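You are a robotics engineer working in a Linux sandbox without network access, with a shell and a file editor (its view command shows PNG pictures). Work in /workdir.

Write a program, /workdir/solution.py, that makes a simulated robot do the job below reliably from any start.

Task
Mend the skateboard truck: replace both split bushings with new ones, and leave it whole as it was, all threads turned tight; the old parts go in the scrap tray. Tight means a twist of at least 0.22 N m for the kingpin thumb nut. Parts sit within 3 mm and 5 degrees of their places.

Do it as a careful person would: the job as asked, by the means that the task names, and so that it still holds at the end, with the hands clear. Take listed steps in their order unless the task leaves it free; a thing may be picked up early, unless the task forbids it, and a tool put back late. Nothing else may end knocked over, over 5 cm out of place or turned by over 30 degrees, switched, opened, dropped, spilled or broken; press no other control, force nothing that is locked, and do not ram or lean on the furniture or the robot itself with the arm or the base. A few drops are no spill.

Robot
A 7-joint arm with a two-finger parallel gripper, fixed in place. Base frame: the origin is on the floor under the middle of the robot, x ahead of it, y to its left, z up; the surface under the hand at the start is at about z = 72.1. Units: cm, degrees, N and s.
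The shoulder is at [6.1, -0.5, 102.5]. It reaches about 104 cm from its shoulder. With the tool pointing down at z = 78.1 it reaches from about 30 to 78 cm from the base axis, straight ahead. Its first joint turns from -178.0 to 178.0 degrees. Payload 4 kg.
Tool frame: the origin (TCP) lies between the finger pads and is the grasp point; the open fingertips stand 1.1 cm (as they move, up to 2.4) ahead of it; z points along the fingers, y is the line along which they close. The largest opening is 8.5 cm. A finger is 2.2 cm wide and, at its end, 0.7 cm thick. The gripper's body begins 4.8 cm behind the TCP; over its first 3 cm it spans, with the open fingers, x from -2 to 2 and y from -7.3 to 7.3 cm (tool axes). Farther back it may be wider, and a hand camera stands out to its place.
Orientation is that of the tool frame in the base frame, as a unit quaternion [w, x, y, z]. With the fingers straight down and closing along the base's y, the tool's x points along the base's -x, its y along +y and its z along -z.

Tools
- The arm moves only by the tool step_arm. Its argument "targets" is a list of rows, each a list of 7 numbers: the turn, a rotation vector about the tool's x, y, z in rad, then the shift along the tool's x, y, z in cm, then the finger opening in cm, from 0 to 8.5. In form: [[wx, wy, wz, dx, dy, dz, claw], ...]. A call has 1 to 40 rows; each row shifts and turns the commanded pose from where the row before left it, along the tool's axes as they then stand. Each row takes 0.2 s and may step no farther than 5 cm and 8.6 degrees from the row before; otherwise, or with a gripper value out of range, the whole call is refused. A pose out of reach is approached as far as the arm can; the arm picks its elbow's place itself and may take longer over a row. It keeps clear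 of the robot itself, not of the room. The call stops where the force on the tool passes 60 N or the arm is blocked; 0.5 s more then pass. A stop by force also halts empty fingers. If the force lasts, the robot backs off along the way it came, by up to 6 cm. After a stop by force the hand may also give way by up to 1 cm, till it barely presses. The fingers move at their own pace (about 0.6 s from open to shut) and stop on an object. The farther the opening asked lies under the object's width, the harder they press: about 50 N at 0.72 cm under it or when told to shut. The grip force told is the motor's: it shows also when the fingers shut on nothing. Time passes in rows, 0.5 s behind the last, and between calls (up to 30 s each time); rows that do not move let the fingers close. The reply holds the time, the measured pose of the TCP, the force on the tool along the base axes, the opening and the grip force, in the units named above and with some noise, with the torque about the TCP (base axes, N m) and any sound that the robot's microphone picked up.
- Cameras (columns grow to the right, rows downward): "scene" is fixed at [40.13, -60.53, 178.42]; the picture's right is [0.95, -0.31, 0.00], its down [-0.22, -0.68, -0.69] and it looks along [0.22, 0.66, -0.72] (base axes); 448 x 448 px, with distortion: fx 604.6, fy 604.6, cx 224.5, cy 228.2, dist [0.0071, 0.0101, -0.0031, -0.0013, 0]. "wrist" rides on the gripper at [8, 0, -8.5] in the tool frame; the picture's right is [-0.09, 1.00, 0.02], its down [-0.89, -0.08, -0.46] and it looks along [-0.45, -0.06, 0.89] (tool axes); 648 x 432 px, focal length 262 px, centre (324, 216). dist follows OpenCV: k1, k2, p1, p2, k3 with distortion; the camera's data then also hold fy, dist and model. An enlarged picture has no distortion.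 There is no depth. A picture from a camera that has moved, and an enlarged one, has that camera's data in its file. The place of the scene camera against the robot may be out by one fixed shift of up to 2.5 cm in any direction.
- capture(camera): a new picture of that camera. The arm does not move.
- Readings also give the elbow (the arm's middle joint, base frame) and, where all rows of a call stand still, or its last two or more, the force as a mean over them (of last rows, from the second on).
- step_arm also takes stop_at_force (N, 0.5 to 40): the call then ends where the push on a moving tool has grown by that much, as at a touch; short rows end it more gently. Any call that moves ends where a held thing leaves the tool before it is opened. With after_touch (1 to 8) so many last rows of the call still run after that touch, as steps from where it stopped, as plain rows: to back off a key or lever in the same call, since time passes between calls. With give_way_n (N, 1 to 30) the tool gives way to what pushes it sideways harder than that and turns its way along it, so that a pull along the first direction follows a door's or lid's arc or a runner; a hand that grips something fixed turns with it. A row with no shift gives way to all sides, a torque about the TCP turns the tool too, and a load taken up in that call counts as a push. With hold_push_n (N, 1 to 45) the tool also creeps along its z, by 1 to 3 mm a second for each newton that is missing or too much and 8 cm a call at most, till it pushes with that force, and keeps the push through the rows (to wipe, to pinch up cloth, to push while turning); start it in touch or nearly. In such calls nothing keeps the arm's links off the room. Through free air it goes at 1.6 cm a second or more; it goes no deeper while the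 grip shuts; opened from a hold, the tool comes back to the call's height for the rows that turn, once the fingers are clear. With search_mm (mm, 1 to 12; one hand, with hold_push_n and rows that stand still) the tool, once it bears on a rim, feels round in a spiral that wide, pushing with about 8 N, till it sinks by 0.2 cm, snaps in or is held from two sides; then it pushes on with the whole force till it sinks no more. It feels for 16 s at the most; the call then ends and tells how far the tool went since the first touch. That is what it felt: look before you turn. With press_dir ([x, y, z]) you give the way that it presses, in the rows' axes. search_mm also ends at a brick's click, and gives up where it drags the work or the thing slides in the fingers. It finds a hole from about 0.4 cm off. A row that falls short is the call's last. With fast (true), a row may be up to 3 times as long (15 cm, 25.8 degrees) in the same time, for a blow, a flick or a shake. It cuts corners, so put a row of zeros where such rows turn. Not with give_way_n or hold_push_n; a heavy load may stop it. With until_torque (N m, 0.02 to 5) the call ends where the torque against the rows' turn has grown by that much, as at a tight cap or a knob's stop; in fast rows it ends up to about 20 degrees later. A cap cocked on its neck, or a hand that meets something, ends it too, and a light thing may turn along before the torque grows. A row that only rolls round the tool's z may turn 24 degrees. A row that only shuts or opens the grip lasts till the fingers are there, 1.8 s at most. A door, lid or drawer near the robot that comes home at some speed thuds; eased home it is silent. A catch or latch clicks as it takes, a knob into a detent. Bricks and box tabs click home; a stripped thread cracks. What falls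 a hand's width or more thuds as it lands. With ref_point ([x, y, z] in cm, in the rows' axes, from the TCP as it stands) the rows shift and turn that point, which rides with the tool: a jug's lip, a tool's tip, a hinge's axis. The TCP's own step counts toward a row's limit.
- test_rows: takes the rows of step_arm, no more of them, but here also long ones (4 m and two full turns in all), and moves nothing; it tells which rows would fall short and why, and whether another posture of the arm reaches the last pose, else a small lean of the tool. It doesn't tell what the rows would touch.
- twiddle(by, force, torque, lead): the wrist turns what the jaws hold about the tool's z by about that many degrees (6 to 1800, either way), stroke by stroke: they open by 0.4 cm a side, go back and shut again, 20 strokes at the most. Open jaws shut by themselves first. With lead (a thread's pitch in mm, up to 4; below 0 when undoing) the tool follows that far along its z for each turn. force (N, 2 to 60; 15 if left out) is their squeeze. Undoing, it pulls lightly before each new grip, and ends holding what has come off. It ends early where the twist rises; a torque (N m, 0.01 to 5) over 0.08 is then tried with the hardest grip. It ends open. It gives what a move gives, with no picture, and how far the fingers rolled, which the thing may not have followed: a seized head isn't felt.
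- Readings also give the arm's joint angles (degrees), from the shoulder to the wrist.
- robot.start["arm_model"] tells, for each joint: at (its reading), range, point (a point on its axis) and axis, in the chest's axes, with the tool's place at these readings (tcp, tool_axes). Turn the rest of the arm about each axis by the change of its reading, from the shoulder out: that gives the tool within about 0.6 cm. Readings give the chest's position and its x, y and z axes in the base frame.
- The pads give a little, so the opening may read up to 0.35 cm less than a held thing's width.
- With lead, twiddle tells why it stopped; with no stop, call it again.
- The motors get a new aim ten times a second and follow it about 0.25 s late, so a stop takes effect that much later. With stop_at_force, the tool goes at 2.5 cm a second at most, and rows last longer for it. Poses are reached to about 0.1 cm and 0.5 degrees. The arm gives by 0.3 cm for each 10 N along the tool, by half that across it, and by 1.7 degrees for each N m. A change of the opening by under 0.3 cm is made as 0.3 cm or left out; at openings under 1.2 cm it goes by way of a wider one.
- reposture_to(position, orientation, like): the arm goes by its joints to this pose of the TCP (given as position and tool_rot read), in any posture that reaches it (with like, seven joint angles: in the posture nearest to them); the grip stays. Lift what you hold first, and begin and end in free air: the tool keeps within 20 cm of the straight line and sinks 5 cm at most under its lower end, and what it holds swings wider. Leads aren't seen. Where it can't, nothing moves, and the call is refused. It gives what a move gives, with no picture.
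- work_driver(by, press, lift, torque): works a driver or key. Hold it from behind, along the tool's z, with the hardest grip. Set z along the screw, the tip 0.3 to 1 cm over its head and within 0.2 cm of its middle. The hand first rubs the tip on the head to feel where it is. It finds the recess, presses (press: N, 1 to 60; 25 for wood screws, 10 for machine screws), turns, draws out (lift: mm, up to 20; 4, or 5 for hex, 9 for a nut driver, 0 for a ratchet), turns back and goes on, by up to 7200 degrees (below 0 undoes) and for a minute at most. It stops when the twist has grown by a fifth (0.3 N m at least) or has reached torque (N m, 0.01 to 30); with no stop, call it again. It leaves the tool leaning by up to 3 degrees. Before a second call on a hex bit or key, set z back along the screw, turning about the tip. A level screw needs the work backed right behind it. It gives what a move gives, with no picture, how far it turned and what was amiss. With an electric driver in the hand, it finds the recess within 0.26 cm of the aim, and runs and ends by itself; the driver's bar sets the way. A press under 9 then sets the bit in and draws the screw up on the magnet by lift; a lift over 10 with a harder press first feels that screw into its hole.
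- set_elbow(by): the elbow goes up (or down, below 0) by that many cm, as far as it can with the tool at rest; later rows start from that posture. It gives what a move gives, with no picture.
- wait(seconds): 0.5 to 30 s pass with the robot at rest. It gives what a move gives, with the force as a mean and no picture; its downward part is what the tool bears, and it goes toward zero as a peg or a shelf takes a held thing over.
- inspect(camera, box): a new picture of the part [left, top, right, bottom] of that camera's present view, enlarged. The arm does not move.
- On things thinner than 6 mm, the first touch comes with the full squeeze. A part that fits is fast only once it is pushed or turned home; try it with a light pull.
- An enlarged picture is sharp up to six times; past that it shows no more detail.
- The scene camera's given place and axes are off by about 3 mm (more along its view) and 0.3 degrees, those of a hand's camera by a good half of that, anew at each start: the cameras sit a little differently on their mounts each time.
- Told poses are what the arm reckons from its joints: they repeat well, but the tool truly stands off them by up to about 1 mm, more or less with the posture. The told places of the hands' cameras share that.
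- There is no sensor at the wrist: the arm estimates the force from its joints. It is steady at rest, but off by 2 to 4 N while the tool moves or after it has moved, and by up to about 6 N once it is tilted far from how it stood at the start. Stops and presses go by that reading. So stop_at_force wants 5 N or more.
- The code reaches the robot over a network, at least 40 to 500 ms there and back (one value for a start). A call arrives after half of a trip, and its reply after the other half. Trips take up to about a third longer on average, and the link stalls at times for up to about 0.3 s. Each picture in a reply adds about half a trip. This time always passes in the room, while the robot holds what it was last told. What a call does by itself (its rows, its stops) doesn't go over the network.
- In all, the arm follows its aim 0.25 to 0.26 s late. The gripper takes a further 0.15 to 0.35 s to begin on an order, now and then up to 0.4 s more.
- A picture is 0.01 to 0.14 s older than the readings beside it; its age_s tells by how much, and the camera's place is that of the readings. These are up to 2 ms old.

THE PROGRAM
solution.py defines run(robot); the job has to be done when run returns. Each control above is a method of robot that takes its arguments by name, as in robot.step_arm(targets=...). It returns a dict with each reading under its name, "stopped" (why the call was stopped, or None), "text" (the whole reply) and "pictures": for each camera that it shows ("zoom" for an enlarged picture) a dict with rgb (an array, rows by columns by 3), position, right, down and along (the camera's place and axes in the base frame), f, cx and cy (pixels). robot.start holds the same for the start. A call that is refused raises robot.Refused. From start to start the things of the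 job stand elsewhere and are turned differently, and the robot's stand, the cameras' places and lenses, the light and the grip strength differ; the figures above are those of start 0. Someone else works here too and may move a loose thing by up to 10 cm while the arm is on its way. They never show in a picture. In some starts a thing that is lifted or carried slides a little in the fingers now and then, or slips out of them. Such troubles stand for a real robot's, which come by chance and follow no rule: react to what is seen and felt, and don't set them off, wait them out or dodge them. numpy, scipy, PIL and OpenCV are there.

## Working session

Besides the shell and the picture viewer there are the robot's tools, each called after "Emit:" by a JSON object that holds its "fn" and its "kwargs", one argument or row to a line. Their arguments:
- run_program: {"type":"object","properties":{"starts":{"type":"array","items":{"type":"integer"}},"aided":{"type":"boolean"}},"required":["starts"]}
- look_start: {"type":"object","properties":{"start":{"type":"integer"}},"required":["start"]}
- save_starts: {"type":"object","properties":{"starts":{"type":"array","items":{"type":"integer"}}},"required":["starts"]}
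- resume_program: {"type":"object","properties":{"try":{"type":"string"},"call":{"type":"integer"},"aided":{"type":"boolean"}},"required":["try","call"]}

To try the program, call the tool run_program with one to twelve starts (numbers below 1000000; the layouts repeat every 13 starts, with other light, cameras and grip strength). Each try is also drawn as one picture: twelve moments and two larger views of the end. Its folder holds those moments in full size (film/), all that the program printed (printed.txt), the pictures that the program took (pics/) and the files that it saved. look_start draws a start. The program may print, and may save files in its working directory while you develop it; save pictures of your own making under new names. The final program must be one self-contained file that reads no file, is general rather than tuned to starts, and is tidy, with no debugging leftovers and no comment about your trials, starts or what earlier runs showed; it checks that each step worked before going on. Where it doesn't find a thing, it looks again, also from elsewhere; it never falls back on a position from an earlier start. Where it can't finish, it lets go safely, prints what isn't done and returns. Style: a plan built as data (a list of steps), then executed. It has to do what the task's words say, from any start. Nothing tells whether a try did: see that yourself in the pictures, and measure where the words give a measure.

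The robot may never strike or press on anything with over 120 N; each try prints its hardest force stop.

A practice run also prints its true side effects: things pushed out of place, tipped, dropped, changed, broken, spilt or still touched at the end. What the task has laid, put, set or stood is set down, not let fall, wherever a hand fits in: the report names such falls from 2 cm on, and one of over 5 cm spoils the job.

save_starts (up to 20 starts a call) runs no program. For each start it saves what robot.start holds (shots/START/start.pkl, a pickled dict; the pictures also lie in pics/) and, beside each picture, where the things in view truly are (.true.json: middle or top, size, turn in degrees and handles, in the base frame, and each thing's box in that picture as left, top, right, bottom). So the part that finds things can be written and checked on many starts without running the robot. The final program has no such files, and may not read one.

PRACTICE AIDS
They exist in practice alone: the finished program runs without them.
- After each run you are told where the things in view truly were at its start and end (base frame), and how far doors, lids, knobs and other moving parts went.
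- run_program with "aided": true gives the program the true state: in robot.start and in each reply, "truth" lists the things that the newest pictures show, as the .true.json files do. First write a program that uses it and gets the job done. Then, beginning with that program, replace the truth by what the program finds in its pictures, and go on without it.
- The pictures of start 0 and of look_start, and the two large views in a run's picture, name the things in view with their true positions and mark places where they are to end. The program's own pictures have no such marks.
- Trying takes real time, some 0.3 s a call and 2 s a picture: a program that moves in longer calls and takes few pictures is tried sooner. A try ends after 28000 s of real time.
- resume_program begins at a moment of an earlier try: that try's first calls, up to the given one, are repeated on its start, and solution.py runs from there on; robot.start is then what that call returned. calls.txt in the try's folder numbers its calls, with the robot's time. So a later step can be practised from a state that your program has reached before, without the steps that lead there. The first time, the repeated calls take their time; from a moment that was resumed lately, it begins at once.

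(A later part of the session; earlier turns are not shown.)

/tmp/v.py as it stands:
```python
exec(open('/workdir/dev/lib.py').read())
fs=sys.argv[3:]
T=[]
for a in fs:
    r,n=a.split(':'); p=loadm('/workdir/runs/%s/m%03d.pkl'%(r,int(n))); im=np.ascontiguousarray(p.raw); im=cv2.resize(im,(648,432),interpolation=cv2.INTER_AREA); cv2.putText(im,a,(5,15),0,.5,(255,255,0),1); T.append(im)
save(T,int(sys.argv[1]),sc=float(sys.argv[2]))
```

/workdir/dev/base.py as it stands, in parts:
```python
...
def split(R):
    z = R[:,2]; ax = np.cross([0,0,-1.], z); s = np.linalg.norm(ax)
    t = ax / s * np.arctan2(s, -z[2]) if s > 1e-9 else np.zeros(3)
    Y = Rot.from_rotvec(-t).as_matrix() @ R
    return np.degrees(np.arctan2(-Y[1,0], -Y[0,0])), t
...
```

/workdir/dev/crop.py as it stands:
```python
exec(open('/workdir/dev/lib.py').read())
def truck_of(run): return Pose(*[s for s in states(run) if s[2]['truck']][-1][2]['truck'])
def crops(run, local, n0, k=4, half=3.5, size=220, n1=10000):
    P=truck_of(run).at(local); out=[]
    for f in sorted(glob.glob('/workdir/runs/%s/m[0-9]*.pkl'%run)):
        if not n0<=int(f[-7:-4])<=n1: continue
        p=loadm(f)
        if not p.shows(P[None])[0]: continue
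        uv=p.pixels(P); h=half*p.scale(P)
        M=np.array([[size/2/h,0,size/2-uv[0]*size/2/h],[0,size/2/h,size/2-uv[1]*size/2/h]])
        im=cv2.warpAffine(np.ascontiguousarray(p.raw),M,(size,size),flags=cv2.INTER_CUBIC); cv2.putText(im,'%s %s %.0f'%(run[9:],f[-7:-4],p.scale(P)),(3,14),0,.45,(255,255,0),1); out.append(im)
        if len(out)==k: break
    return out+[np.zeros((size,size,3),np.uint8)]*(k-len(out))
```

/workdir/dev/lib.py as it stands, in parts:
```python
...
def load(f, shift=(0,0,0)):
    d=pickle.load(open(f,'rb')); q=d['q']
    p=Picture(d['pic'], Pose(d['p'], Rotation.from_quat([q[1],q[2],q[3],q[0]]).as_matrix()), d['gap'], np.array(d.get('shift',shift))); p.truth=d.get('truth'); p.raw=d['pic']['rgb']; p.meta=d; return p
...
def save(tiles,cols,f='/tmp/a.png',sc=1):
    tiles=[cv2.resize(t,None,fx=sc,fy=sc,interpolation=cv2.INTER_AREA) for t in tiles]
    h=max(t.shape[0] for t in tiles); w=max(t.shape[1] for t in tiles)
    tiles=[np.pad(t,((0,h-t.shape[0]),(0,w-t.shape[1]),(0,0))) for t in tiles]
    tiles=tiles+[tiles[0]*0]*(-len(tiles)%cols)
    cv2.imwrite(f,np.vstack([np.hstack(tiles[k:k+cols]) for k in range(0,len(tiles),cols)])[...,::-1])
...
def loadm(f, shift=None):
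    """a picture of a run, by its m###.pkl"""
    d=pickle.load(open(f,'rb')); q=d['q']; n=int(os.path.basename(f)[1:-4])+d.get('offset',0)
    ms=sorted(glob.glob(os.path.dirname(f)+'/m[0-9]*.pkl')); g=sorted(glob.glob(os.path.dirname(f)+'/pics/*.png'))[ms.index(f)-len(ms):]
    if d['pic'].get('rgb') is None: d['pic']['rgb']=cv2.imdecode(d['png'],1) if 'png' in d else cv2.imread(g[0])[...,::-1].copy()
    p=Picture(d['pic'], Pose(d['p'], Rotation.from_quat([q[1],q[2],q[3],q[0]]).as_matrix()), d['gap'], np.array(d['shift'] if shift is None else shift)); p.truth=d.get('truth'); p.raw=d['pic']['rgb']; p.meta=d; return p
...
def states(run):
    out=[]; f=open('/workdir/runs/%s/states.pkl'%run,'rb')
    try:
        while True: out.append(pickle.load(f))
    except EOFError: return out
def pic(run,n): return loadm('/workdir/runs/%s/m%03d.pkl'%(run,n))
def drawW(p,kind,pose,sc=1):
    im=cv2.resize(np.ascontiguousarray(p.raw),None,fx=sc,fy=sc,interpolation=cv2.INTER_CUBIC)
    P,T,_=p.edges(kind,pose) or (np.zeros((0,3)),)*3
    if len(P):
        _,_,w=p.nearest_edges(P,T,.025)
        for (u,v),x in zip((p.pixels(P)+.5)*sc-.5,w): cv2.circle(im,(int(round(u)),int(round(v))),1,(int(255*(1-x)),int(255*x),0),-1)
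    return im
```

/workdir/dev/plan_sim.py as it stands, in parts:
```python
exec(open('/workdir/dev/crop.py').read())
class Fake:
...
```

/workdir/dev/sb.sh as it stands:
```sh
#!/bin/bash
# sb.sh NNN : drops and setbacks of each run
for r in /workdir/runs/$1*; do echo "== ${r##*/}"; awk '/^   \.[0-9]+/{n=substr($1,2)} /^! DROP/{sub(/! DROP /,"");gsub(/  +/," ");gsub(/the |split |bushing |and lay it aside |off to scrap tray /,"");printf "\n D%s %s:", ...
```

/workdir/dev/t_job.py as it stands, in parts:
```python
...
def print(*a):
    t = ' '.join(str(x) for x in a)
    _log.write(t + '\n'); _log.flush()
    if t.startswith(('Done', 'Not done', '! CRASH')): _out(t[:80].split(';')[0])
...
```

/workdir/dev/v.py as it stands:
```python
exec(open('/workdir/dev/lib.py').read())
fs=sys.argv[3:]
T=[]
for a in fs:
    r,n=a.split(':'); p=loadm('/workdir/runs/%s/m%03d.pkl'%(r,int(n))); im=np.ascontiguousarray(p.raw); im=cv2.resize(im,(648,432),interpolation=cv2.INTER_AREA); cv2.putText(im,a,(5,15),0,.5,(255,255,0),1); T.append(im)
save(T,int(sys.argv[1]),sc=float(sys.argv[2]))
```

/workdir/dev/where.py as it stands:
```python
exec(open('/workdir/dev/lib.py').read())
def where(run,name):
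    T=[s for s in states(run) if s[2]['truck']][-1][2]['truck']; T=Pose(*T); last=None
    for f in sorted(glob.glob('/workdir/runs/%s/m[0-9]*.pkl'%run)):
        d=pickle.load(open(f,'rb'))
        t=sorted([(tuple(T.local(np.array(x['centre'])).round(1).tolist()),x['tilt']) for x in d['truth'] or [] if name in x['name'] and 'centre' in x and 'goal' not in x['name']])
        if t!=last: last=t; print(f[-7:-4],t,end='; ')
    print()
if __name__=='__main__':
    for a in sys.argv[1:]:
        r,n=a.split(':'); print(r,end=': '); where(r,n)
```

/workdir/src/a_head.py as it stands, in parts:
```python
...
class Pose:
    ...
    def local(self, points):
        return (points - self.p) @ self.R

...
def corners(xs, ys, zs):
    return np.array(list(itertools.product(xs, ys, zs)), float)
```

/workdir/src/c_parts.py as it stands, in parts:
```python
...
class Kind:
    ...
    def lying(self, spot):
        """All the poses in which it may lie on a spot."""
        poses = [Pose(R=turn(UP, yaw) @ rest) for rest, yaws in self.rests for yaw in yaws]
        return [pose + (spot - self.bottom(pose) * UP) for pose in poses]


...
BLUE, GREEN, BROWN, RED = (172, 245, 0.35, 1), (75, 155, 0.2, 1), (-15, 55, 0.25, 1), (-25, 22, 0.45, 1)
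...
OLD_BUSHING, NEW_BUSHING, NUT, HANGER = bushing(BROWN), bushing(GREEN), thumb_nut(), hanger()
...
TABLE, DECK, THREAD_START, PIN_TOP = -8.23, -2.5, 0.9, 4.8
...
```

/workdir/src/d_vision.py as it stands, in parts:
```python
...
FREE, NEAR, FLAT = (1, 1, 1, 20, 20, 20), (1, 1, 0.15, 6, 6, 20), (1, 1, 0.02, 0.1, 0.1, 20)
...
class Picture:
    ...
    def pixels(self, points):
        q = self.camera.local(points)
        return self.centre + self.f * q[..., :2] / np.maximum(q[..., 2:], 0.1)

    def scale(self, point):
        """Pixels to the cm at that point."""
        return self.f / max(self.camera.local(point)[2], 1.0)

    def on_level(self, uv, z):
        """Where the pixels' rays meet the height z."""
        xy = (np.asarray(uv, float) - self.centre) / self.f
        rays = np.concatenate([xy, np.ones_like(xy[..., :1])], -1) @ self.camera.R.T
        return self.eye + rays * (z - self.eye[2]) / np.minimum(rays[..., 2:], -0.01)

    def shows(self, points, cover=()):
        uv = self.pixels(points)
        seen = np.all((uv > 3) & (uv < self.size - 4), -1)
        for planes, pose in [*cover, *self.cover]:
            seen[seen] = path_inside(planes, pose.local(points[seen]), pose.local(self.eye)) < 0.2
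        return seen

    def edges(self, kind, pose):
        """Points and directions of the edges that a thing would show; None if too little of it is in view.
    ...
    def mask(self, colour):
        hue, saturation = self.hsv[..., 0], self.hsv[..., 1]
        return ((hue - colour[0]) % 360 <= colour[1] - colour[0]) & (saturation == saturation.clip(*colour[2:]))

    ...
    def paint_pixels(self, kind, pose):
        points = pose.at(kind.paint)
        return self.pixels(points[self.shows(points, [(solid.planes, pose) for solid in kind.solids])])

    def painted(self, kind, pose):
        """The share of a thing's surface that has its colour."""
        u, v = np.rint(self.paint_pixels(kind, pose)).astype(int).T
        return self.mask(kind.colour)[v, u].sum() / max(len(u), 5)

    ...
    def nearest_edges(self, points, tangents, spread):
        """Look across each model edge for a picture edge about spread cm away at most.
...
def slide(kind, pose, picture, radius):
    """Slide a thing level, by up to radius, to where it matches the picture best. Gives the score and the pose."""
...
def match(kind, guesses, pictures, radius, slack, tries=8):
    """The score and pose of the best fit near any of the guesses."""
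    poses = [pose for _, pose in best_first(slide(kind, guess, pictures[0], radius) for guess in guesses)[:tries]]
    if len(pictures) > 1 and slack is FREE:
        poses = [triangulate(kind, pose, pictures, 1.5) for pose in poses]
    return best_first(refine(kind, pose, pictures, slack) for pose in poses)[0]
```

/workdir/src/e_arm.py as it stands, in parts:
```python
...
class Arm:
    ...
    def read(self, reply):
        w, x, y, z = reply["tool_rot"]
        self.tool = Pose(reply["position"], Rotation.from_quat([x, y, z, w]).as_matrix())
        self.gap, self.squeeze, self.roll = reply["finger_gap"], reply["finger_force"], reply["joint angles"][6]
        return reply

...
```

Emit:
{"fn": "run_program", "kwargs": {
  "starts": [4,8,13,14,15,16,18,19,20,22,23,25],
  "aided": true
}}

```text
start 4: the program ran to its end; ended at 1847 s after 873 calls; force stops 0; side effects: none; picture: runs/027_start4/film.png
truly, at the start (base frame, cm): barrel bushing middle [69.2, -6.9, 73.1], turned 162.0 degrees; wheeled truck hanger middle [61.0, -30.7, 82.6], turned -134.0 degrees; barrel bushing middle [68.0, -11.7, 73.1], turned -3.0 degrees; kingpin thumb nut middle [59.5, -32.3, 84.9], turned 117.0 degrees; split bushing middle [59.5, -32.3, 83.0], turned -134.0 degrees; scrap tray inside top [80.9, -20.9, 72.4], turned -114.0 degrees
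truly, at the end (base frame, cm): barrel bushing middle [69.2, -6.9, 73.1], turned 162.0 degrees; wheeled truck hanger middle [44.5, -21.8, 74.4], turned -44.0 degrees; barrel bushing middle [50.5, -24.1, 72.7], turned -36.0 degrees; kingpin thumb nut middle [29.2, -33.4, 73.0], turned -150.0 degrees; split bushing middle [78.2, -21.0, 73.6], turned -106.0 degrees; split bushing middle [82.2, -21.1, 73.1], turned -15.0 degrees; scrap tray inside top [81.0, -21.0, 72.4], turned -114.0 degrees; spares tray middle [70.5, -10.0, 72.6], turned -98.0 degrees; scrap tray middle [81.0, -21.0, 73.5], turned -114.0 degrees
Not done: fit the new lower bushing

start 8: the program ran to its end; ended at 978 s after 279 calls; force stops 0; side effects: none; picture: runs/027_start8/film.png
truly, at the start (base frame, cm): barrel bushing middle [61.9, 40.0, 73.9], turned -86.0 degrees; wheeled truck hanger middle [65.7, 7.9, 83.4], turned -92.0 degrees; barrel bushing middle [58.8, 34.4, 73.9], turned -119.0 degrees; kingpin thumb nut middle [65.6, 5.7, 85.4], turned 38.0 degrees; split bushing middle [65.6, 5.7, 83.7], turned -92.0 degrees; scrap tray inside top [72.7, 30.9, 73.2], turned -93.0 degrees
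truly, at the end (base frame, cm): wheeled truck hanger middle [65.7, 7.8, 83.4], turned -92.0 degrees; barrel bushing middle [65.7, 5.6, 83.7], turned 55.0 degrees; kingpin thumb nut middle [65.6, 5.7, 85.4], turned 38.0 degrees; split bushing middle [71.3, 33.1, 73.9], turned 25.0 degrees; split bushing middle [72.9, 28.8, 73.9], turned 7.0 degrees; scrap tray inside top [72.7, 31.0, 73.2], turned -93.0 degrees; scrap tray middle [72.7, 31.0, 74.3], turned -93.0 degrees; truck leaflet middle [91.9, 4.5, 86.1], turned -92.0 degrees; spares tray middle [58.8, 39.1, 73.4], turned -115.0 degrees
Done: both bushings are replaced, the nut is tight and the old ones lie in the s

start 13: the program ran to its end; ended at 1693 s after 666 calls; force stops 0; side effects: split upper was dropped, not set down; picture: runs/027_start13/film.png
truly, at the start (base frame, cm): barrel bushing middle [58.9, 24.2, 73.2], turned 16.0 degrees; wheeled truck hanger middle [73.2, 5.1, 82.7], turned -91.0 degrees; barrel bushing middle [57.0, 19.6, 73.2], turned -124.0 degrees; kingpin thumb nut middle [73.1, 2.9, 84.7], turned -91.0 degrees; split bushing middle [73.1, 2.9, 81.1], turned -91.0 degrees; split bushing middle [73.1, 2.9, 83.1], turned -91.0 degrees; scrap tray inside top [80.8, 26.8, 72.5], turned -75.0 degrees
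truly, at the end (base frame, cm): barrel bushing middle [58.9, 24.2, 73.2], turned 16.0 degrees; wheeled truck hanger middle [55.1, -0.7, 74.5], turned -2.0 degrees; barrel bushing middle [57.0, 19.6, 73.2], turned -124.0 degrees; kingpin thumb nut middle [51.6, -19.2, 73.1], turned 178.0 degrees; split bushing middle [73.2, 2.9, 81.1], turned -92.0 degrees; split bushing middle [37.5, 50.4, 73.3], turned 128.0 degrees; scrap tray inside top [82.0, 46.0, 72.5], turned -76.0 degrees; spares tray middle [58.2, 20.1, 72.7], turned -93.0 degrees
Not done: scrap the upper split bushing if it fell short

start 14: the program ran to its end; ended at 1466 s after 511 calls; force stops 0; side effects: split upper was dropped, not set down; picture: runs/027_start14/film.png
truly, at the start (base frame, cm): barrel bushing middle [24.2, 61.7, 72.6], turned 2.0 degrees; wheeled truck hanger middle [50.7, 43.5, 82.1], turned -52.0 degrees; barrel bushing middle [24.3, 55.4, 72.6], turned 55.0 degrees; kingpin thumb nut middle [52.0, 41.8, 84.4], turned -150.0 degrees; split bushing middle [52.0, 41.8, 82.5], turned -52.0 degrees; scrap tray inside top [37.2, 68.3, 71.9], turned -38.0 degrees; spares tray middle [25.2, 58.2, 72.1], turned -66.0 degrees
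truly, at the end (base frame, cm): barrel bushing middle [24.2, 61.7, 72.6], turned 2.0 degrees; wheeled truck hanger middle [35.9, 25.3, 73.9], turned 128.0 degrees; barrel bushing middle [24.3, 55.4, 72.6], turned 55.0 degrees; kingpin thumb nut middle [50.1, 20.5, 72.5], turned -19.0 degrees; split bushing middle [52.0, 41.8, 80.5], turned -52.0 degrees; split bushing middle [97.2, 32.2, 72.7], turned -39.0 degrees; scrap tray inside top [37.2, 68.3, 71.9], turned -38.0 degrees; spares tray middle [25.2, 58.2, 72.1], turned -66.0 degrees
Not done: scrap the upper split bushing if it fell short

start 15: the program ran to its end; ended at 1308 s after 421 calls; force stops 0; side effects: none; picture: runs/027_start15/film.png
truly, at the start (base frame, cm): barrel bushing middle [54.7, 20.1, 72.6], turned -16.0 degrees; wheeled truck hanger middle [71.5, -0.4, 82.1], turned -92.0 degrees; barrel bushing middle [60.3, 12.1, 72.6], turned 99.0 degrees; kingpin thumb nut middle [71.4, -2.6, 84.1], turned -92.0 degrees; split bushing middle [71.4, -2.6, 80.4], turned -92.0 degrees; split bushing middle [71.4, -2.6, 82.4], turned -92.0 degrees; scrap tray inside top [77.9, 25.5, 71.9], turned -101.0 degrees
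truly, at the end (base frame, cm): barrel bushing middle [71.5, -2.6, 82.4], turned -62.0 degrees; wheeled truck hanger middle [71.6, -0.4, 82.1], turned -92.0 degrees; barrel bushing middle [71.4, -2.6, 80.4], turned -11.0 degrees; kingpin thumb nut middle [71.4, -2.6, 84.1], turned 122.0 degrees; split bushing middle [77.4, 25.3, 72.6], turned -67.0 degrees; split bushing middle [80.3, 26.2, 73.0], turned 110.0 degrees; scrap tray inside top [78.1, 25.6, 71.9], turned -101.0 degrees; spares tray middle [58.4, 17.0, 72.1], turned -46.0 degrees; truck leaflet middle [96.9, 3.9, 84.7], turned -92.0 degrees; scrap tray middle [78.1, 25.6, 73.0], turned -101.0 degrees
Done: both bushings are replaced, the nut is tight and the old ones lie in the s

start 16: the program ran to its end; ended at 1063 s after 312 calls; force stops 0; side effects: split lower was dropped, not set down; picture: runs/027_start16/film.png
truly, at the start (base frame, cm): barrel bushing middle [59.5, 25.8, 73.2], turned -173.0 degrees; wheeled truck hanger middle [69.3, 1.1, 82.7], turned -92.0 degrees; barrel bushing middle [55.0, 21.2, 73.2], turned -12.0 degrees; kingpin thumb nut middle [69.2, -1.1, 84.9], turned 168.0 degrees; split bushing middle [69.2, -1.1, 81.1], turned -92.0 degrees; split bushing middle [69.2, -1.1, 83.1], turned -92.0 degrees; scrap tray inside top [82.8, 25.9, 72.5], turned -89.0 degrees
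truly, at the end (base frame, cm): barrel bushing middle [69.2, -1.2, 81.1], turned 111.0 degrees; wheeled truck hanger middle [69.4, 1.0, 82.7], turned -92.0 degrees; barrel bushing middle [69.2, -1.2, 83.1], turned 155.0 degrees; kingpin thumb nut middle [69.2, -1.1, 84.8], turned -17.0 degrees; split bushing middle [84.9, 20.9, 73.2], turned 168.0 degrees; split bushing middle [84.5, 26.2, 73.2], turned 18.0 degrees; scrap tray inside top [82.8, 25.9, 72.5], turned -89.0 degrees; spares tray middle [58.8, 24.1, 72.7], turned -139.0 degrees; truck leaflet middle [91.8, -6.5, 85.4], turned -93.0 degrees
Done: both bushings are replaced, the nut is tight and the old ones lie in the s

start 18: the program ran to its end; ended at 1378 s after 387 calls; force stops 0; side effects: none; picture: runs/027_start18/film.png
truly, at the start (base frame, cm): barrel bushing middle [55.1, 20.7, 73.2], turned -35.0 degrees; wheeled truck hanger middle [66.6, -2.3, 82.7], turned -97.0 degrees; barrel bushing middle [53.4, 12.0, 73.2], turned -82.0 degrees; kingpin thumb nut middle [66.4, -4.4, 84.7], turned -97.0 degrees; split bushing middle [66.4, -4.4, 81.0], turned -97.0 degrees; split bushing middle [66.4, -4.4, 83.0], turned -97.0 degrees; scrap tray inside top [75.4, 21.2, 72.5], turned -90.0 degrees
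truly, at the end (base frame, cm): barrel bushing middle [66.3, -4.4, 81.0], turned -124.0 degrees; wheeled truck hanger middle [66.6, -2.3, 82.7], turned -97.0 degrees; barrel bushing middle [66.4, -4.4, 83.0], turned 167.0 degrees; kingpin thumb nut middle [66.4, -4.4, 84.7], turned -111.0 degrees; split bushing middle [74.8, 24.5, 73.6], turned 109.0 degrees; split bushing middle [72.3, 29.0, 73.6], turned 69.0 degrees; scrap tray inside top [76.3, 24.0, 72.5], turned -86.0 degrees; spares tray middle [51.2, 20.1, 72.7], turned -122.0 degrees; scrap tray middle [76.3, 24.0, 73.6], turned -86.0 degrees; truck leaflet middle [93.6, -8.7, 85.3], turned -105.0 degrees
Done: both bushings are replaced, the nut is tight and the old ones lie in the s

start 19: the program ran to its end; ended at 1606 s after 493 calls; force stops 0; side effects: split upper was dropped, not set down; picture: runs/027_start19/film.png
truly, at the start (base frame, cm): barrel bushing middle [30.9, 56.8, 72.2], turned -59.0 degrees; wheeled truck hanger middle [50.2, 50.7, 81.7], turned -46.0 degrees; barrel bushing middle [35.4, 54.2, 72.2], turned 65.0 degrees; kingpin thumb nut middle [51.7, 49.1, 83.7], turned -46.0 degrees; split bushing middle [51.7, 49.1, 82.0], turned -46.0 degrees; scrap tray inside top [39.7, 74.1, 71.5], turned -40.0 degrees; spares tray middle [33.6, 57.7, 71.7], turned -44.0 degrees
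truly, at the end (base frame, cm): barrel bushing middle [16.5, 61.8, 72.2], turned -121.0 degrees; wheeled truck hanger middle [28.0, 41.2, 73.5], turned 117.0 degrees; barrel bushing middle [23.0, 57.6, 72.2], turned 69.0 degrees; kingpin thumb nut middle [51.9, 18.7, 72.0], turned -57.0 degrees; split bushing middle [51.8, 49.1, 80.0], turned -50.0 degrees; split bushing middle [44.1, 62.8, 72.2], turned 127.0 degrees; scrap tray inside top [39.6, 74.1, 71.5], turned -40.0 degrees; spares tray middle [17.6, 59.6, 71.7], turned -38.0 degrees; scrap tray middle [39.6, 74.1, 72.6], turned -40.0 degrees
Not done: scrap the upper split bushing if it fell short

start 20: the program ran to its end; ended at 854 s after 332 calls; force stops 0; side effects: none; picture: runs/027_start20/film.png
truly, at the start (base frame, cm): barrel bushing middle [51.6, 25.1, 72.6], turned -38.0 degrees; wheeled truck hanger middle [64.0, -5.3, 82.1], turned -89.0 degrees; barrel bushing middle [53.1, 18.1, 72.6], turned 126.0 degrees; kingpin thumb nut middle [64.1, -7.5, 84.3], turned 51.0 degrees; split bushing middle [64.1, -7.5, 82.5], turned -89.0 degrees; scrap tray inside top [71.2, 16.5, 71.9], turned -94.0 degrees
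truly, at the end (base frame, cm): 
Not done: undo the thumb nut and lay it aside

start 22: the program ran to its end; ended at 1715 s after 468 calls; force stops 0; side effects: none; picture: runs/027_start22/film.png
truly, at the start (base frame, cm): barrel bushing middle [57.1, 43.9, 72.3], turned 72.0 degrees; wheeled truck hanger middle [71.8, 21.3, 81.8], turned -85.0 degrees; barrel bushing middle [59.1, 37.2, 72.3], turned 126.0 degrees; kingpin thumb nut middle [72.0, 19.2, 83.9], turned -85.0 degrees; split bushing middle [72.0, 19.2, 80.2], turned -85.0 degrees; split bushing middle [72.0, 19.2, 82.2], turned -85.0 degrees; scrap tray inside top [76.8, 51.0, 71.6], turned -99.0 degrees
truly, at the end (base frame, cm): barrel bushing middle [72.0, 19.1, 82.2], turned -15.0 degrees; wheeled truck hanger middle [71.9, 21.3, 81.8], turned -84.0 degrees; kingpin thumb nut middle [72.0, 19.2, 83.9], turned 127.0 degrees; split bushing middle [76.4, 51.1, 72.3], turned 40.0 degrees; split bushing middle [79.2, 52.7, 72.3], turned 35.0 degrees; scrap tray inside top [77.0, 51.1, 71.6], turned -99.0 degrees
Done: both bushings are replaced, the nut is tight and the old ones lie in the s

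start 23: the program ran to its end; ended at 1090 s after 294 calls; force stops 0; side effects: none; picture: runs/027_start23/film.png
truly, at the start (base frame, cm): barrel bushing middle [58.1, 33.8, 74.0], turned -15.0 degrees; wheeled truck hanger middle [71.9, 10.9, 83.5], turned -84.0 degrees; barrel bushing middle [54.4, 26.2, 74.0], turned -9.0 degrees; kingpin thumb nut middle [72.2, 8.7, 85.7], turned 100.0 degrees; split bushing middle [72.2, 8.7, 83.8], turned -84.0 degrees; scrap tray inside top [77.1, 34.0, 73.3], turned -68.0 degrees
truly, at the end (base frame, cm): barrel bushing middle [72.2, 8.7, 83.8], turned 172.0 degrees; wheeled truck hanger middle [72.0, 10.9, 83.5], turned -83.0 degrees; kingpin thumb nut middle [72.2, 8.7, 85.5], turned 131.0 degrees; split bushing middle [77.8, 33.9, 74.0], turned 28.0 degrees; split bushing middle [76.1, 37.9, 74.0], turned -55.0 degrees; scrap tray inside top [77.2, 34.1, 73.3], turned -68.0 degrees; spares tray middle [57.6, 28.9, 73.5], turned -115.0 degrees; truck leaflet middle [96.7, 6.0, 86.1], turned -85.0 degrees; scrap tray middle [77.2, 34.1, 74.4], turned -68.0 degrees
Done: both bushings are replaced, the nut is tight and the old ones lie in the s

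start 25: the program crashed; ended at 2277 s after 943 calls; force stops 0; side effects: none; picture: runs/027_start25/film.png
truly, at the start (base frame, cm): barrel bushing middle [26.3, 57.1, 72.8], turned 117.0 degrees; wheeled truck hanger middle [50.1, 50.9, 82.3], turned -50.0 degrees; barrel bushing middle [31.9, 53.3, 72.8], turned 86.0 degrees; kingpin thumb nut middle [51.6, 49.3, 84.3], turned -50.0 degrees; split bushing middle [51.6, 49.3, 82.6], turned -50.0 degrees; scrap tray inside top [41.3, 74.3, 72.1], turned -53.0 degrees
truly, at the end (base frame, cm): barrel bushing middle [19.3, 58.9, 72.8], turned 118.0 degrees; wheeled truck hanger middle [39.8, 35.4, 74.1], turned 40.0 degrees; barrel bushing middle [24.9, 55.0, 72.8], turned 85.0 degrees; kingpin thumb nut middle [51.3, 20.3, 72.6], turned -139.0 degrees; split bushing middle [42.0, 61.4, 72.8], turned 116.0 degrees; split bushing middle [42.0, 76.5, 72.8], turned 67.0 degrees; scrap tray inside top [41.3, 74.3, 72.1], turned -53.0 degrees; spares tray middle [21.2, 59.3, 72.3], turned -44.0 degrees; scrap tray middle [41.3, 74.3, 73.2], turned -53.0 degrees; truck leaflet middle [61.4, 80.6, 84.9], turned -44.0 degrees
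too many calls
```

```bash
cd /workdir; dev/sb.sh 027 | cut -c1-130; python3 dev/where.py 027_start4:barrel 027_start13:split 027_start14:split 027_start19:split 027_start25:split 027_start20:thumb
```

```text
== 027_start13
 D79 take upper off to scrap tray 0.20 [2.11 6.67 5.75]:
 D470 lift off hanger 0.05 [-1.41 3.18 9.02]: [586 the hand cannot get at it]+++++++++++ => Not done: scrap the upper split bushin
== 027_start14
 D62 undo thumb nut 0.63 [-14.83 -15.76 -1.92]:
 D79 take upper off to scrap tray 0.08 [0.64 4.02 7.11]:
 D416 lift off hanger 0.88 [-20.99 -2.03 -1.27]: [417 stopped in row 2: the held thing left the tool] [442 the hand cannot get at 
== 027_start15
 D66 undo thumb nut 0.16 [-4.69 -4.98 5.09]:
 D100 take upper off to scrap tray 0.17 [1.64 6.84 5.79]:
 D238 lift off hanger 0.00 [-1.39 3.38 8.38]: [252 the fingers missed it]
 D304 scrap lower 0.52 [ 2.93 16.92 -0.96]: => Done: both bushings are replaced, the nu
== 027_start16
 D62 undo thumb nut 0.29 [-7.41 -7.84 0.95]:
 D111 lift off hanger 0.48 [-9.34 2.05 5.63]:
 D164 scrap lower 0.85 [10.34 25.43 2.93]:
 D224 fit new upper 0.51 [-6.15 9.05 7.74]: => Done: both bushings are replaced, the nu
== 027_start18
 D83 take upper off to scrap tray 0.12 [0.8 4.94 6.08]:
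 D115 lift off hanger 0.00 [-1.37 3.35 8.45]:
 D235 scrap lower 0.24 [1.9 8.81 2.23]:
 D274 fit new lower 0.64 [-4.05 6.26 3.02]: => Done: both bushings are replaced, the nu
== 027_start19
 D62 undo thumb nut 0.22 [-5.95 -6.15 2.19]:
 D96 take upper off to scrap tray 0.26 [3.52 9.41 3.77]:
 D117 lift off hanger 0.16 [-3.12 3.4 8.45]: [264 it does not lie still]+ [388 the hand cannot get at it]+++++++++++ => Not done: 
== 027_start20
 D62 undo thumb nut 0.70 [-15.17 -17.7 -1.55]: [322 it is nowhere to be seen] => Not done: undo the thumb nut and lay it 
== 027_start22
 D66 undo thumb nut 0.08 [-2.53 -3. 7.42]:
 D114 lift off hanger 0.23 [-4.1 3.32 8.49]:
 D336 fit hanger 0.21 [-21.33 3.98 0.87]:
 D414 set thumb nut on thread 0.15 [-15.63 -18.08 -4.72]: => Done: both bushings are replaced, the nu
== 027_start23
 D79 take upper off to scrap tray 0.69 [ 6.91 19.79 -2.67]:
 D102 lift off hanger 0.76 [-17.86 -2.07 0.41]:
 D166 fit hanger 0.64 [-3.77 3.31 8.44]:
 D203 fit new upper 0.76 [-1.94 4.23 6.16]: => Done: both bushings are replaced, the nu
== 027_start25
 D93 lift off hanger 0.22 [-4.17 3.22 8.51]:
 D190 scrap lower 0.38 [ 3.15 11.53 -0.18]: [309 the hand cannot get at it]+++++++
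== 027_start4
 D111 scrap lower 0.03 [0.7 2.86 7.18]:
 D154 fit new lower 0.95 [ 0.07 -0.06 7.05]: [230 it does not lie still]++++++++++ => Not done: fit the new lower bushing; fit
== 027_start8
 D79 take upper off to scrap tray 0.98 [ 4.31 25.54 -1.6 ]:
 D137 fit new lower 0.34 [-2.92 20.91 -3.21]:
 D189 fit new upper 0.36 [-4.38 16.48 -0.78]:
 D225 set thumb nut on thread 0.07 [-16.55 -19.19 -4.73]: => Done: both bushings are replaced, the nu
027_start4: 004 [((-10.8, 25.0, -7.2), 0), ((-8.3, 20.7, -7.2), 0)]; 153 [((-10.8, 25.0, -7.2), 0), ((-8.2, 20.6, -6.2), 0)]; 158 [((-12.2, -0.4, -7.6), 0), ((-10.8, 25.0, -7.2), 0)]; 
027_start13: 004 [((0.0, 0.0, 0.8), 0), ((0.0, 0.0, 2.8), 0)]; 078 [((0.0, 0.0, 0.8), 0), ((0.1, 0.1, 6.2), 0)]; 083 [((-36.7, 46.6, -7.0), 90), ((0.0, 0.0, 0.8), 0)]; 474 [((-36.7, 46.6, -7.0), 90), ((0.1, 0.0, 0.8), 0)]; 
027_start14: 004 [((-0.0, 0.0, 2.8), 0)]; 010 [((-0.0, 0.0, 0.8), 0), ((-0.0, 0.0, 2.8), 0)]; 012 [((-0.0, 0.0, 2.8), 0)]; 052 [((-0.0, 0.0, 0.8), 0), ((-0.0, 0.0, 2.8), 0)]; 061 [((-0.0, 0.0, 2.8), 0)]; 078 [((-0.0, 0.0, 0.8), 0), ((0.1, -0.0, 6.0), 0)]; 082 [((29.6, -35.4, -7.0), 90)]; 085 [((-0.0, 0.0, 0.8), 0), ((29.6, -35.4, -7.0), 90)]; 086 [((29.6, -35.4, -7.0), 90)]; 146 [((-0.0, 0.0, 0.8), 0), ((29.6, -35.4, -7.0), 90)]; 148 [((29.6, -35.4, -7.0), 90)]; 199 [((-0.0, 0.0, 0.8), 0), ((29.6, -35.4, -7.0), 90)]; 201 [((29.6, -35.4, -7.0), 90)]; 410 [((-0.0, 0.0, 0.8), 0), ((29.6, -35.4, -7.0), 90)]; 422 [((29.6, -35.4, -7.0), 90)]; 
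027_start19: 004 [((-0.0, 0.0, 2.8), 0)]; 010 [((-0.0, 0.0, 0.8), 0), ((-0.0, 0.0, 2.8), 0)]; 012 [((-0.0, 0.0, 2.8), 0)]; 052 [((-0.0, 0.0, 0.8), 0), ((-0.0, 0.0, 2.8), 0)]; 061 [((-0.0, 0.0, 2.8), 0)]; 070 [((-0.0, 0.0, 0.8), 0), ((-0.0, 0.0, 2.8), 0)]; 073 [((-0.0, 0.0, 2.8), 0)]; 095 [((-0.0, 0.0, 0.8), 0), ((0.1, 0.0, 6.0), 0)]; 100 [((4.0, 15.1, -7.0), 90)]; 111 [((-0.0, 0.0, 0.8), 0), ((4.0, 15.1, -7.0), 90)]; 121 [((0.0, -0.1, 0.8), 0), ((4.0, 15.1, -7.0), 90)]; 161 [((4.0, 15.1, -7.0), 90)]; 186 [((0.0, -0.1, 0.8), 0), ((4.0, 15.1, -7.0), 90)]; 188 [((4.0, 15.1, -7.0), 90)]; 195 [((0.0, -0.1, 0.8), 0), ((4.0, 15.1, -7.0), 90)]; 197 [((4.0, 15.1, -7.0), 90)]; 210 [((0.0, -0.1, 0.8), 0), ((4.0, 15.1, -7.0), 90)]; 212 [((4.0, 15.1, -7.0), 90)]; 225 [((0.0, -0.1, 0.8), 0), ((4.0, 15.1, -7.0), 90)]; 227 [((4.0, 15.1, -7.0), 90)]; 240 [((0.0, -0.1, 0.8), 0), ((4.0, 15.1, -7.0), 90)]; 242 [((4.0, 15.1, -7.0), 90)]; 255 [((0.0, -0.1, 0.8), 0), ((4.0, 15.1, -7.0), 90)]; 257 [((4.0, 15.1, -7.0), 90)]; 268 [((0.0, -0.1, 0.8), 0), ((4.0, 15.1, -7.0), 90)]; 270 [((4.0, 15.1, -7.0), 90)]; 283 [((0.0, -0.1, 0.8), 0), ((4.0, 15.1, -7.0), 90)]; 285 [((4.0, 15.1, -7.0), 90)]; 298 [((0.0, -0.1, 0.8), 0), ((4.0, 15.1, -7.0), 90)]; 300 [((4.0, 15.1, -7.0), 90)]; 313 [((0.0, -0.1, 0.8), 0), ((4.0, 15.1, -7.0), 90)]; 315 [((4.0, 15.1, -7.0), 90)]; 328 [((0.0, -0.1, 0.8), 0), ((4.0, 15.1, -7.0), 90)]; 330 [((4.0, 15.1, -7.0), 90)]; 343 [((0.0, -0.1, 0.8), 0), ((4.0, 15.1, -7.0), 90)]; 345 [((4.0, 15.1, -7.0), 90)]; 356 [((0.0, -0.1, 0.8), 0), ((4.0, 15.1, -7.0), 90)]; 358 [((4.0, 15.1, -7.0), 90)]; 377 [((0.0, -0.1, 0.8), 0), ((4.0, 15.1, -7.0), 90)]; 383 [((4.0, 15.1, -7.0), 90)]; 385 [((0.0, -0.1, 0.8), 0), ((4.0, 15.1, -7.0), 90)]; 387 [((4.0, 15.1, -7.0), 90)]; 
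027_start25: 004 [((0.0, 0.0, 2.7), 0)]; 010 [((0.0, 0.0, 0.7), 0), ((0.0, 0.0, 2.7), 0)]; 012 [((0.0, 0.0, 2.7), 0)]; 052 [((0.0, 0.0, 0.7), 0), ((0.0, 0.0, 2.7), 0)]; 061 [((0.0, 0.0, 2.7), 0)]; 078 [((0.0, 0.0, 0.7), 0), ((0.0, 0.0, 6.0), 0)]; 080 [((10.0, 26.8, -1.7), 24)]; 084 [((10.2, 27.0, -7.1), 0)]; 087 [((0.0, 0.0, 0.7), 0), ((10.2, 27.0, -7.1), 0)]; 137 [((10.2, 27.0, -7.1), 0)]; 161 [((0.0, 0.0, 0.7), 0), ((10.2, 27.0, -7.1), 0)]; 163 [((10.2, 27.0, -7.1), 0)]; 184 [((0.0, 0.0, 0.7), 0), ((10.2, 27.0, -7.1), 0)]; 189 [((-0.1, 0.1, 6.2), 0), ((10.2, 27.0, -7.1), 0)]; 194 [((0.5, 15.5, -7.1), 90), ((10.2, 27.0, -7.1), 0)]; 196 [((10.2, 27.0, -7.1), 0)]; 200 [((0.5, 15.5, -7.1), 90), ((10.2, 27.0, -7.1), 0)]; 206 [((10.2, 27.0, -7.1), 0)]; 210 [((0.5, 15.5, -7.1), 90), ((10.2, 27.0, -7.1), 0)]; 214 [((10.2, 27.0, -7.1), 0)]; 250 [((0.5, 15.5, -7.1), 90), ((10.2, 27.0, -7.1), 0)]; 252 [((10.2, 27.0, -7.1), 0)]; 256 [((0.5, 15.5, -7.1), 90), ((10.2, 27.0, -7.1), 0)]; 262 [((10.2, 27.0, -7.1), 0)]; 306 [((0.5, 15.5, -7.1), 90), ((10.2, 27.0, -7.1), 0)]; 315 [((10.2, 27.0, -7.1), 0)]; 319 [((0.5, 15.5, -7.1), 90), ((10.2, 27.0, -7.1), 0)]; 321 [((10.2, 27.0, -7.1), 0)]; 325 [((0.5, 15.5, -7.1), 90), ((10.2, 27.0, -7.1), 0)]; 327 [((10.2, 27.0, -7.1), 0)]; 357 [((0.5, 15.5, -7.1), 90), ((10.2, 27.0, -7.1), 0)]; 359 [((10.2, 27.0, -7.1), 0)]; 371 [((0.5, 15.5, -7.1), 90), ((10.2, 27.0, -7.1), 0)]; 372 [((10.2, 27.0, -7.1), 0)]; 378 [((0.5, 15.5, -7.1), 90), ((10.2, 27.0, -7.1), 0)]; 384 [((10.2, 27.0, -7.1), 0)]; 389 [((0.5, 15.5, -7.1), 90), ((10.2, 27.0, -7.1), 0)]; 391 [((10.2, 27.0, -7.1), 0)]; 395 [((0.5, 15.5, -7.1), 90), ((10.2, 27.0, -7.1), 0)]; 399 [((10.2, 27.0, -7.1), 0)]; 403 [((0.5, 15.5, -7.1), 90), ((10.2, 27.0, -7.1), 0)]; 410 [((10.2, 27.0, -7.1), 0)];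 440 [((0.5, 15.5, -7.1), 90), ((10.2, 27.0, -7.1), 0)]; 442 [((10.2, 27.0, -7.1), 0)]; 466 [((0.5, 15.5, -7.1), 90), ((10.2, 27.0, -7.1), 0)]; 468 [((10.2, 27.0, -7.1), 0)]; 478 [((0.5, 15.5, -7.1), 90), ((10.2, 27.0, -7.1), 0)]; 484 [((10.2, 27.0, -7.1), 0)]; 486 [((0.5, 15.5, -7.1), 90), ((10.2, 27.0, -7.1), 0)]; 488 [((10.2, 27.0, -7.1), 0)]; 504 [((0.5, 15.5, -7.1), 90), ((10.2, 27.0, -7.1), 0)]; 505 [((10.2, 27.0, -7.1), 0)]; 506 [((0.5, 15.5, -7.1), 90), ((10.2, 27.0, -7.1), 0)]; 507 [((10.2, 27.0, -7.1), 0)]; 520 [((0.5, 15.5, -7.1), 90), ((10.2, 27.0, -7.1), 0)]; 522 [((10.2, 27.0, -7.1), 0)]; 540 [((0.5, 15.5, -7.1), 90), ((10.2, 27.0, -7.1), 0)]; 542 [((10.2, 27.0, -7.1), 0)]; 546 [((0.5, 15.5, -7.1), 90), ((10.2, 27.0, -7.1), 0)]; 552 [((10.2, 27.0, -7.1), 0)]; 558 [((0.5, 15.5, -7.1), 90), ((10.2, 27.0, -7.1), 0)]; 564 [((10.2, 27.0, -7.1), 0)]; 595 [((0.5, 15.5, -7.1), 90), ((10.2, 27.0, -7.1), 0)]; 601 [((10.2, 27.0, -7.1), 0)]; 606 [((0.5, 15.5, -7.1), 90), ((10.2, 27.0, -7.1), 0)]; 608 [((10.2, 27.0, -7.1), 0)]; 616 [((0.5, 15.5, -7.1), 90), ((10.2, 27.0, -7.1), 0)]; 619 [((10.2, 27.0, -7.1), 0)]; 650 [((0.5, 15.5, -7.1), 90), ((10.2, 27.0, -7.1), 0)]; 652 [((10.2, 27.0, -7.1), 0)]; 660 [((0.5, 15.5, -7.1), 90), ((10.2, 27.0, -7.1), 0)]; 668 [((10.2, 27.0, -7.1), 0)]; 672 [((0.5, 15.5, -7.1), 90), ((10.2, 27.0, -7.1), 0)]; 673 [((10.2, 27.0, -7.1), 0)]; 685 [((0.5, 15.5, -7.1), 90), ((10.2, 27.0, -7.1), 0)]; 687 [((10.2, 27.0, -7.1), 0)]; 715 [((0.5, 15.5, -7.1), 90), ((10.2, 27.0, -7.1), 0)]; 717 [((10.2, 27.0, -7.1), 0)]; 731 [((0.5, 15.5, -7.1), 90), ((10.2, 27.0, -7.1), 0)]; 737 [((10.2, 27.0, -7.1), 0)]; 742 [((0.5, 15.5, -7.1), 90), ((10.2, 27.0, -7.1), 0)]; 744 [((10.2, 27.0, -7.1), 0)]; 748 [((0.5, 15.5, -7.1), 90), ((10.2, 27.0, -7.1), 0)]; 752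 [((10.2, 27.0, -7.1), 0)]; 756 [((0.5, 15.5, -7.1), 90), ((10.2, 27.0, -7.1), 0)]; 763 [((10.2, 27.0, -7.1), 0)]; 789 [((0.5, 15.5, -7.1), 90), ((10.2, 27.0, -7.1), 0)]; 791 [((10.2, 27.0, -7.1), 0)]; 815 [((0.5, 15.5, -7.1), 90), ((10.2, 27.0, -7.1), 0)]; 817 [((10.2, 27.0, -7.1), 0)]; 827 [((0.5, 15.5, -7.1), 90), ((10.2, 27.0, -7.1), 0)]; 833 [((10.2, 27.0, -7.1), 0)]; 838 [((0.5, 15.5, -7.1), 90), ((10.2, 27.0, -7.1), 0)]; 841 [((10.2, 27.0, -7.1), 0)]; 858 [((0.5, 15.5, -7.1), 90), ((10.2, 27.0, -7.1), 0)]; 860 [((10.2, 27.0, -7.1), 0)]; 879 [((0.5, 15.5, -7.1), 90), ((10.2, 27.0, -7.1), 0)]; 881 [((10.2, 27.0, -7.1), 0)]; 891 [((0.5, 15.5, -7.1), 90), ((10.2, 27.0, -7.1), 0)]; 897 [((10.2, 27.0, -7.1), 0)]; 902 [((0.5, 15.5, -7.1), 90), ((10.2, 27.0, -7.1), 0)]; 906 [((10.2, 27.0, -7.1), 0)]; 932 [((0.5, 15.5, -7.1), 90), ((10.2, 27.0, -7.1), 0)]; 934 [((10.2, 27.0, -7.1), 0)]; 
027_start20: 004 [((0.0, 0.0, 4.6), 0)]; 052 [((0.0, 0.0, 4.9), 0)]; 056 [((0.0, 0.0, 5.2), 0)]; 061 [((-0.1, 0.0, 6.4), 0)]; 066 []; 
```

```bash
cd /workdir && cat dev/where.py; grep -n -B22 -m1 "does not lie still" runs/027_start4/log.txt | grep -v "^[0-9]*-   \." | cut -c1-190; grep -n -B22 -m1 "does not lie still" runs/027_start19/log.txt | grep -v "^[0-9]*-   \." | cut -c1-190;
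```

```text
exec(open('/workdir/dev/lib.py').read())
def where(run,name):
    T=[s for s in states(run) if s[2]['truck']][-1][2]['truck']; T=Pose(*T); last=None
    for f in sorted(glob.glob('/workdir/runs/%s/m[0-9]*.pkl'%run)):
        d=pickle.load(open(f,'rb'))
        t=sorted([(tuple(T.local(np.array(x['centre'])).round(1).tolist()),x['tilt']) for x in d['truth'] or [] if name in x['name'] and 'centre' in x and 'goal' not in x['name']])
        if t!=last: last=t; print(f[-7:-4],t,end='; ')
    print()
if __name__=='__main__':
    for a in sys.argv[1:]:
        r,n=a.split(':'); print(r,end=': '); where(r,n)
227-  M glimpse NEW_BUSHING [212] 0.05 [ 50.42 -24.08  72.71] yaw 0.0 z [  1.5  -1.6 -57.3] | truck [-12.22  -0.46  -7.57] yaw 44.3 z [  2.2  -0.1 -57.3] | err [-0.08  0.02  0.01] y-36.0 t0
229-  L NEW_BUSHING 214 [0.48] [array([-12.2,  -0.4,  -7.8])] 4.4s
232-  M look_closer NEW_BUSHING [216, 218, 214] 0.58 [ 50.45 -24.14  72.76] yaw -179.8 z [ 0.1 -0.2 57.3] | truck [-12.16  -0.48  -7.52] yaw -135.6 z [ 0.2 -0.1 57.3] | err [-0.05 -0.04  0.0
233-  C 0.82 [0.81, 0.82, 0.46]
235-  M glimpse HANGER [220] 0.62 [ 43.83 -21.2   74.85] yaw 46.0 z [ 12.2 -12.1  54.7] | truck [-18.95  -3.    -5.43] yaw 90.3 z [17.1 -0.2 54.7] | err [-0.67  0.6   0.45] y-44.0 t17
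238-  M glimpse NEW_BUSHING [223] 0.04 [ 50.44 -24.1   72.75] yaw -179.9 z [-1.3  1.3 57.3] | truck [-12.19  -0.46  -7.53] yaw -135.6 z [-1.9 -0.  57.3] | err [-0.06 -0.    0.05] y-36.0 t0
240-  L NEW_BUSHING 225 [0.48, 0.47] [array([-12.2,  -0.4,  -7.7])] 6.7s
243-  M look_closer NEW_BUSHING [229, 227, 225] 0.68 [ 50.47 -24.14  72.76] yaw -0.0 z [-0.2  0.1 57.3] | truck [-12.15  -0.46  -7.52] yaw 44.3 z [-0.2 -0.1 57.3] | err [-0.03 -0.04  0.06] y
244-  C 0.82 [0.82, 0.82, 0.46]
246-  M glimpse HANGER [231] 0.63 [ 43.81 -21.2   74.88] yaw 46.0 z [ 12.  -12.   54.7] | truck [-18.96  -3.01  -5.41] yaw 90.3 z [17.  -0.2 54.7] | err [-0.69  0.6   0.48] y-44.0 t17
247:Setback (fit the new lower bushing): it does not lie still
259-  C 0.63 [0.59, 0.62, 0.64]
261-  M glimpse NEW_BUSHING [246] 0.88 [22.94 57.61 72.1 ] yaw 0.1 z [ 1.   1.1 57.3] | truck [-14.89  26.06  -7.13] yaw -43.7 z [ 1.5  0.2 57.3] | err [-0.06  0.01 -0.1 ] y69.0 t0
263-  M glimpse NEW_BUSHING [248] 0.84 [16.54 61.71 72.08] yaw -0.0 z [ 1.4  0.3 57.3] | truck [-16.67  33.45  -7.15] yaw -43.9 z [ 1.2 -0.7 57.3] | err [-0.06  0.01 -0.12] y-121.0 t0
265-  M glimpse SPARES_TRAY [250] 0.81 [17.54 59.59 70.99] yaw 141.5 z [-0.  -0.  57.3] | truck [-17.41  31.22  -8.24] yaw 97.7 z [-0.  -0.  57.3] | err [-0.06 -0.01 -0.71] y-38.0 t0
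268-  M glimpse HANGER [253] 0.27 [21.06 57.39 73.89] yaw -99.1 z [-31.8   4.1 -47.5] | truck [-16.39  27.2   -5.34] yaw -143.0 z [-20.1  24.9 -47.5] | err [ 1.66 -0.61  0.39] y152.0 t146
270-  L HANGER 255 [0.61, 0.58, 0.52, 0.41, 0.4] [array([-16.9,  27.8,  -5.5]), array([-20.8,  30.4,  -5.2]), array([-18.9,  32.9,  -5.4]), array([-14.5,  34.3,  -4.8])] 39.2s
273-  M look_closer HANGER [259, 257, 255] 0.59 [20.28 57.53 73.84] yaw 62.3 z [ 28.2 -14.7 -47.7] | truck [-16.86  27.85  -5.39] yaw 18.4 z [ 10.2 -30.1 -47.7] | err [ 0.88 -0.47  0.34] y15
274-  C 0.61 [0.59, 0.61, 0.61]
276-  M glimpse NEW_BUSHING [261] 0.87 [22.93 57.59 72.09] yaw 0.2 z [ 0.8  1.  57.3] | truck [-14.91  26.05  -7.14] yaw -43.7 z [ 1.3  0.2 57.3] | err [-0.07 -0.01 -0.11] y69.0 t0
278-  M glimpse NEW_BUSHING [263] 0.84 [16.53 61.73 72.07] yaw -0.1 z [ 1.4  0.3 57.3] | truck [-16.66  33.48  -7.16] yaw -43.9 z [ 1.3 -0.8 57.3] | err [-0.07  0.03 -0.13] y-121.0 t0
280-  M glimpse SPARES_TRAY [265] 0.82 [17.55 59.6  70.99] yaw 141.5 z [-0.  -0.  57.3] | truck [-17.39  31.23  -8.24] yaw 97.7 z [-0.  -0.  57.3] | err [-0.05  0.   -0.71] y-38.0 t0
281:Setback (lift off the hanger and lay it aside): it does not lie still
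```

```bash
cd /workdir && cat > dev/where.py <<'EOF'
exec(open('/workdir/dev/lib.py').read())
def where(run,name):
    T=[s for s in states(run) if s[2]['truck']][-1][2]['truck']; T=Pose(*T); known=[]; out=[]
    for f in sorted(glob.glob('/workdir/runs/%s/m[0-9]*.pkl'%run)):
        for x in pickle.load(open(f,'rb'))['truth'] or []:
            if name in x['name'] and 'centre' in x and 'goal' not in x['name']:
                p=T.local(np.array(x['centre']))
                if all(np.linalg.norm(p-k)>.8 for k in known): known.append(p); out.append('%s %s t%s'%(f[-7:-4],p.round(1).tolist(),x['tilt']))
    print('; '.join(out[-4:]))
if __name__=='__main__':
    for a in sys.argv[1:]:
        r,n=a.split(':'); print(r,end=': '); where(r,n)
EOF
python3 dev/v.py 3 0.6 027_start4:223 027_start4:225 027_start19:253 027_start25:194 027_start25:200 027_start20:66
```

```text
(no output)
```

View /tmp/a.png

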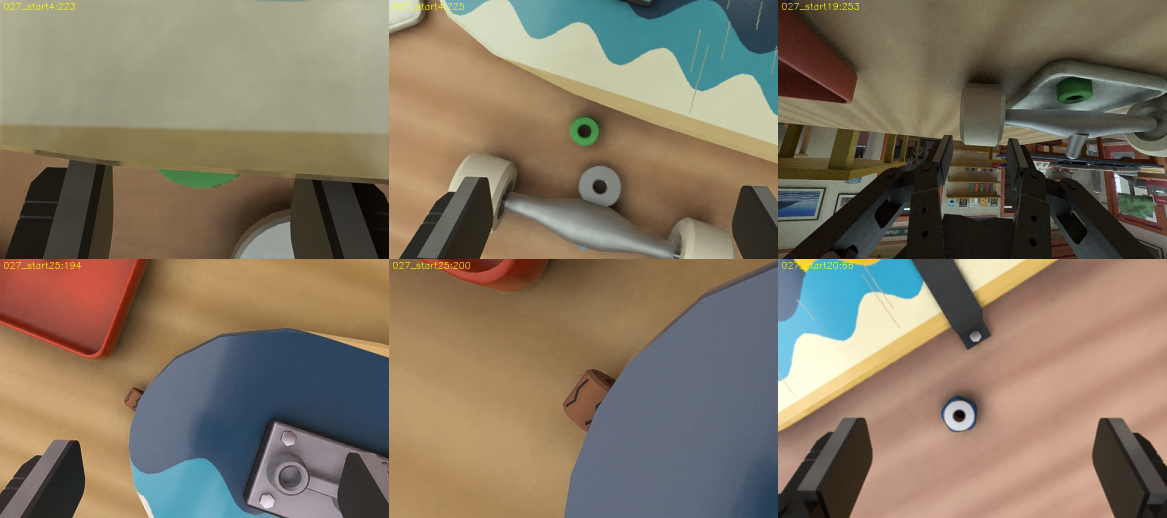

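```bash
cd /workdir && grep -m3 -A0 "L NUT" runs/027_start20/log.txt | cut -c1-150; cat > /tmp/u1.py <<'EOF'
exec(open('/workdir/dev/crop.py').read())
run='027_start20'; T=truck_of(run); P=pic(run,66)
spot=P.on_level((302,258),T.p[2]+TABLE+1.5); spot[2]=T.p[2]+TABLE
tiles=[]
for f in sorted(glob.glob('/workdir/runs/%s/m[0-9]*.pkl'%run)):
    if int(f[-7:-4])<66: continue
    P=loadm(f)
    if not P.shows(spot+3*corners((-1,1),(-1,1),(0,))).all(): continue
    G=NUT.lying(spot)[-3:]
    sl=max(slide(NUT,g,P,1.5)[0] for g in G)
    s,p=match(NUT,G,[P],1.5,NEAR)
    E,Tn,tl=P.edges(NUT,p); w=P.nearest_edges(E,Tn,.025)[2]; print(f[-7:-4],'slide %.2f  %.2f: %.2f %.2f %.2f'%(sl,s,w.mean(),(w*tl).mean(),P.painted(NUT,p)), tl.max())
    sc=130/2/P.scale(spot); im=drawW(P,NUT,p,sc); m=P.mask(BLUE)
    for u,v in P.paint_pixels(NUT,p): cv2.circle(im,(int((u+.5)*sc),int((v+.5)*sc)),2,(255,255,255) if m[int(round(v)),int(round(u))] else (255,0,255),-1)
    u,v=(P.pixels(p.p)*sc).astype(int); tiles.append(im[max(v-150,0):v+150,u-150:u+150])
    if len(tiles)==4: break
save(tiles,4)
EOF
python3 /tmp/u1.py
```

```text
  L NUT 66 [0.35, 0.32, 0.3, 0.26, 0.25] [] 2.3s
  L NUT 67 [0.23, 0.22, 0.21, 0.19, 0.18] [] 3.2s
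  L NUT 68 [] [] 1.2s
066 slide 0.59  0.32: 0.55 0.39 0.46 1.6886792452830188
114 slide 0.53  0.32: 0.59 0.47 0.41 1.6371308016877635
115 slide 0.51  0.34: 0.60 0.48 0.42 1.6666666666666667
118 slide 0.51  0.25: 0.59 0.47 0.32 1.6832579185520362
```

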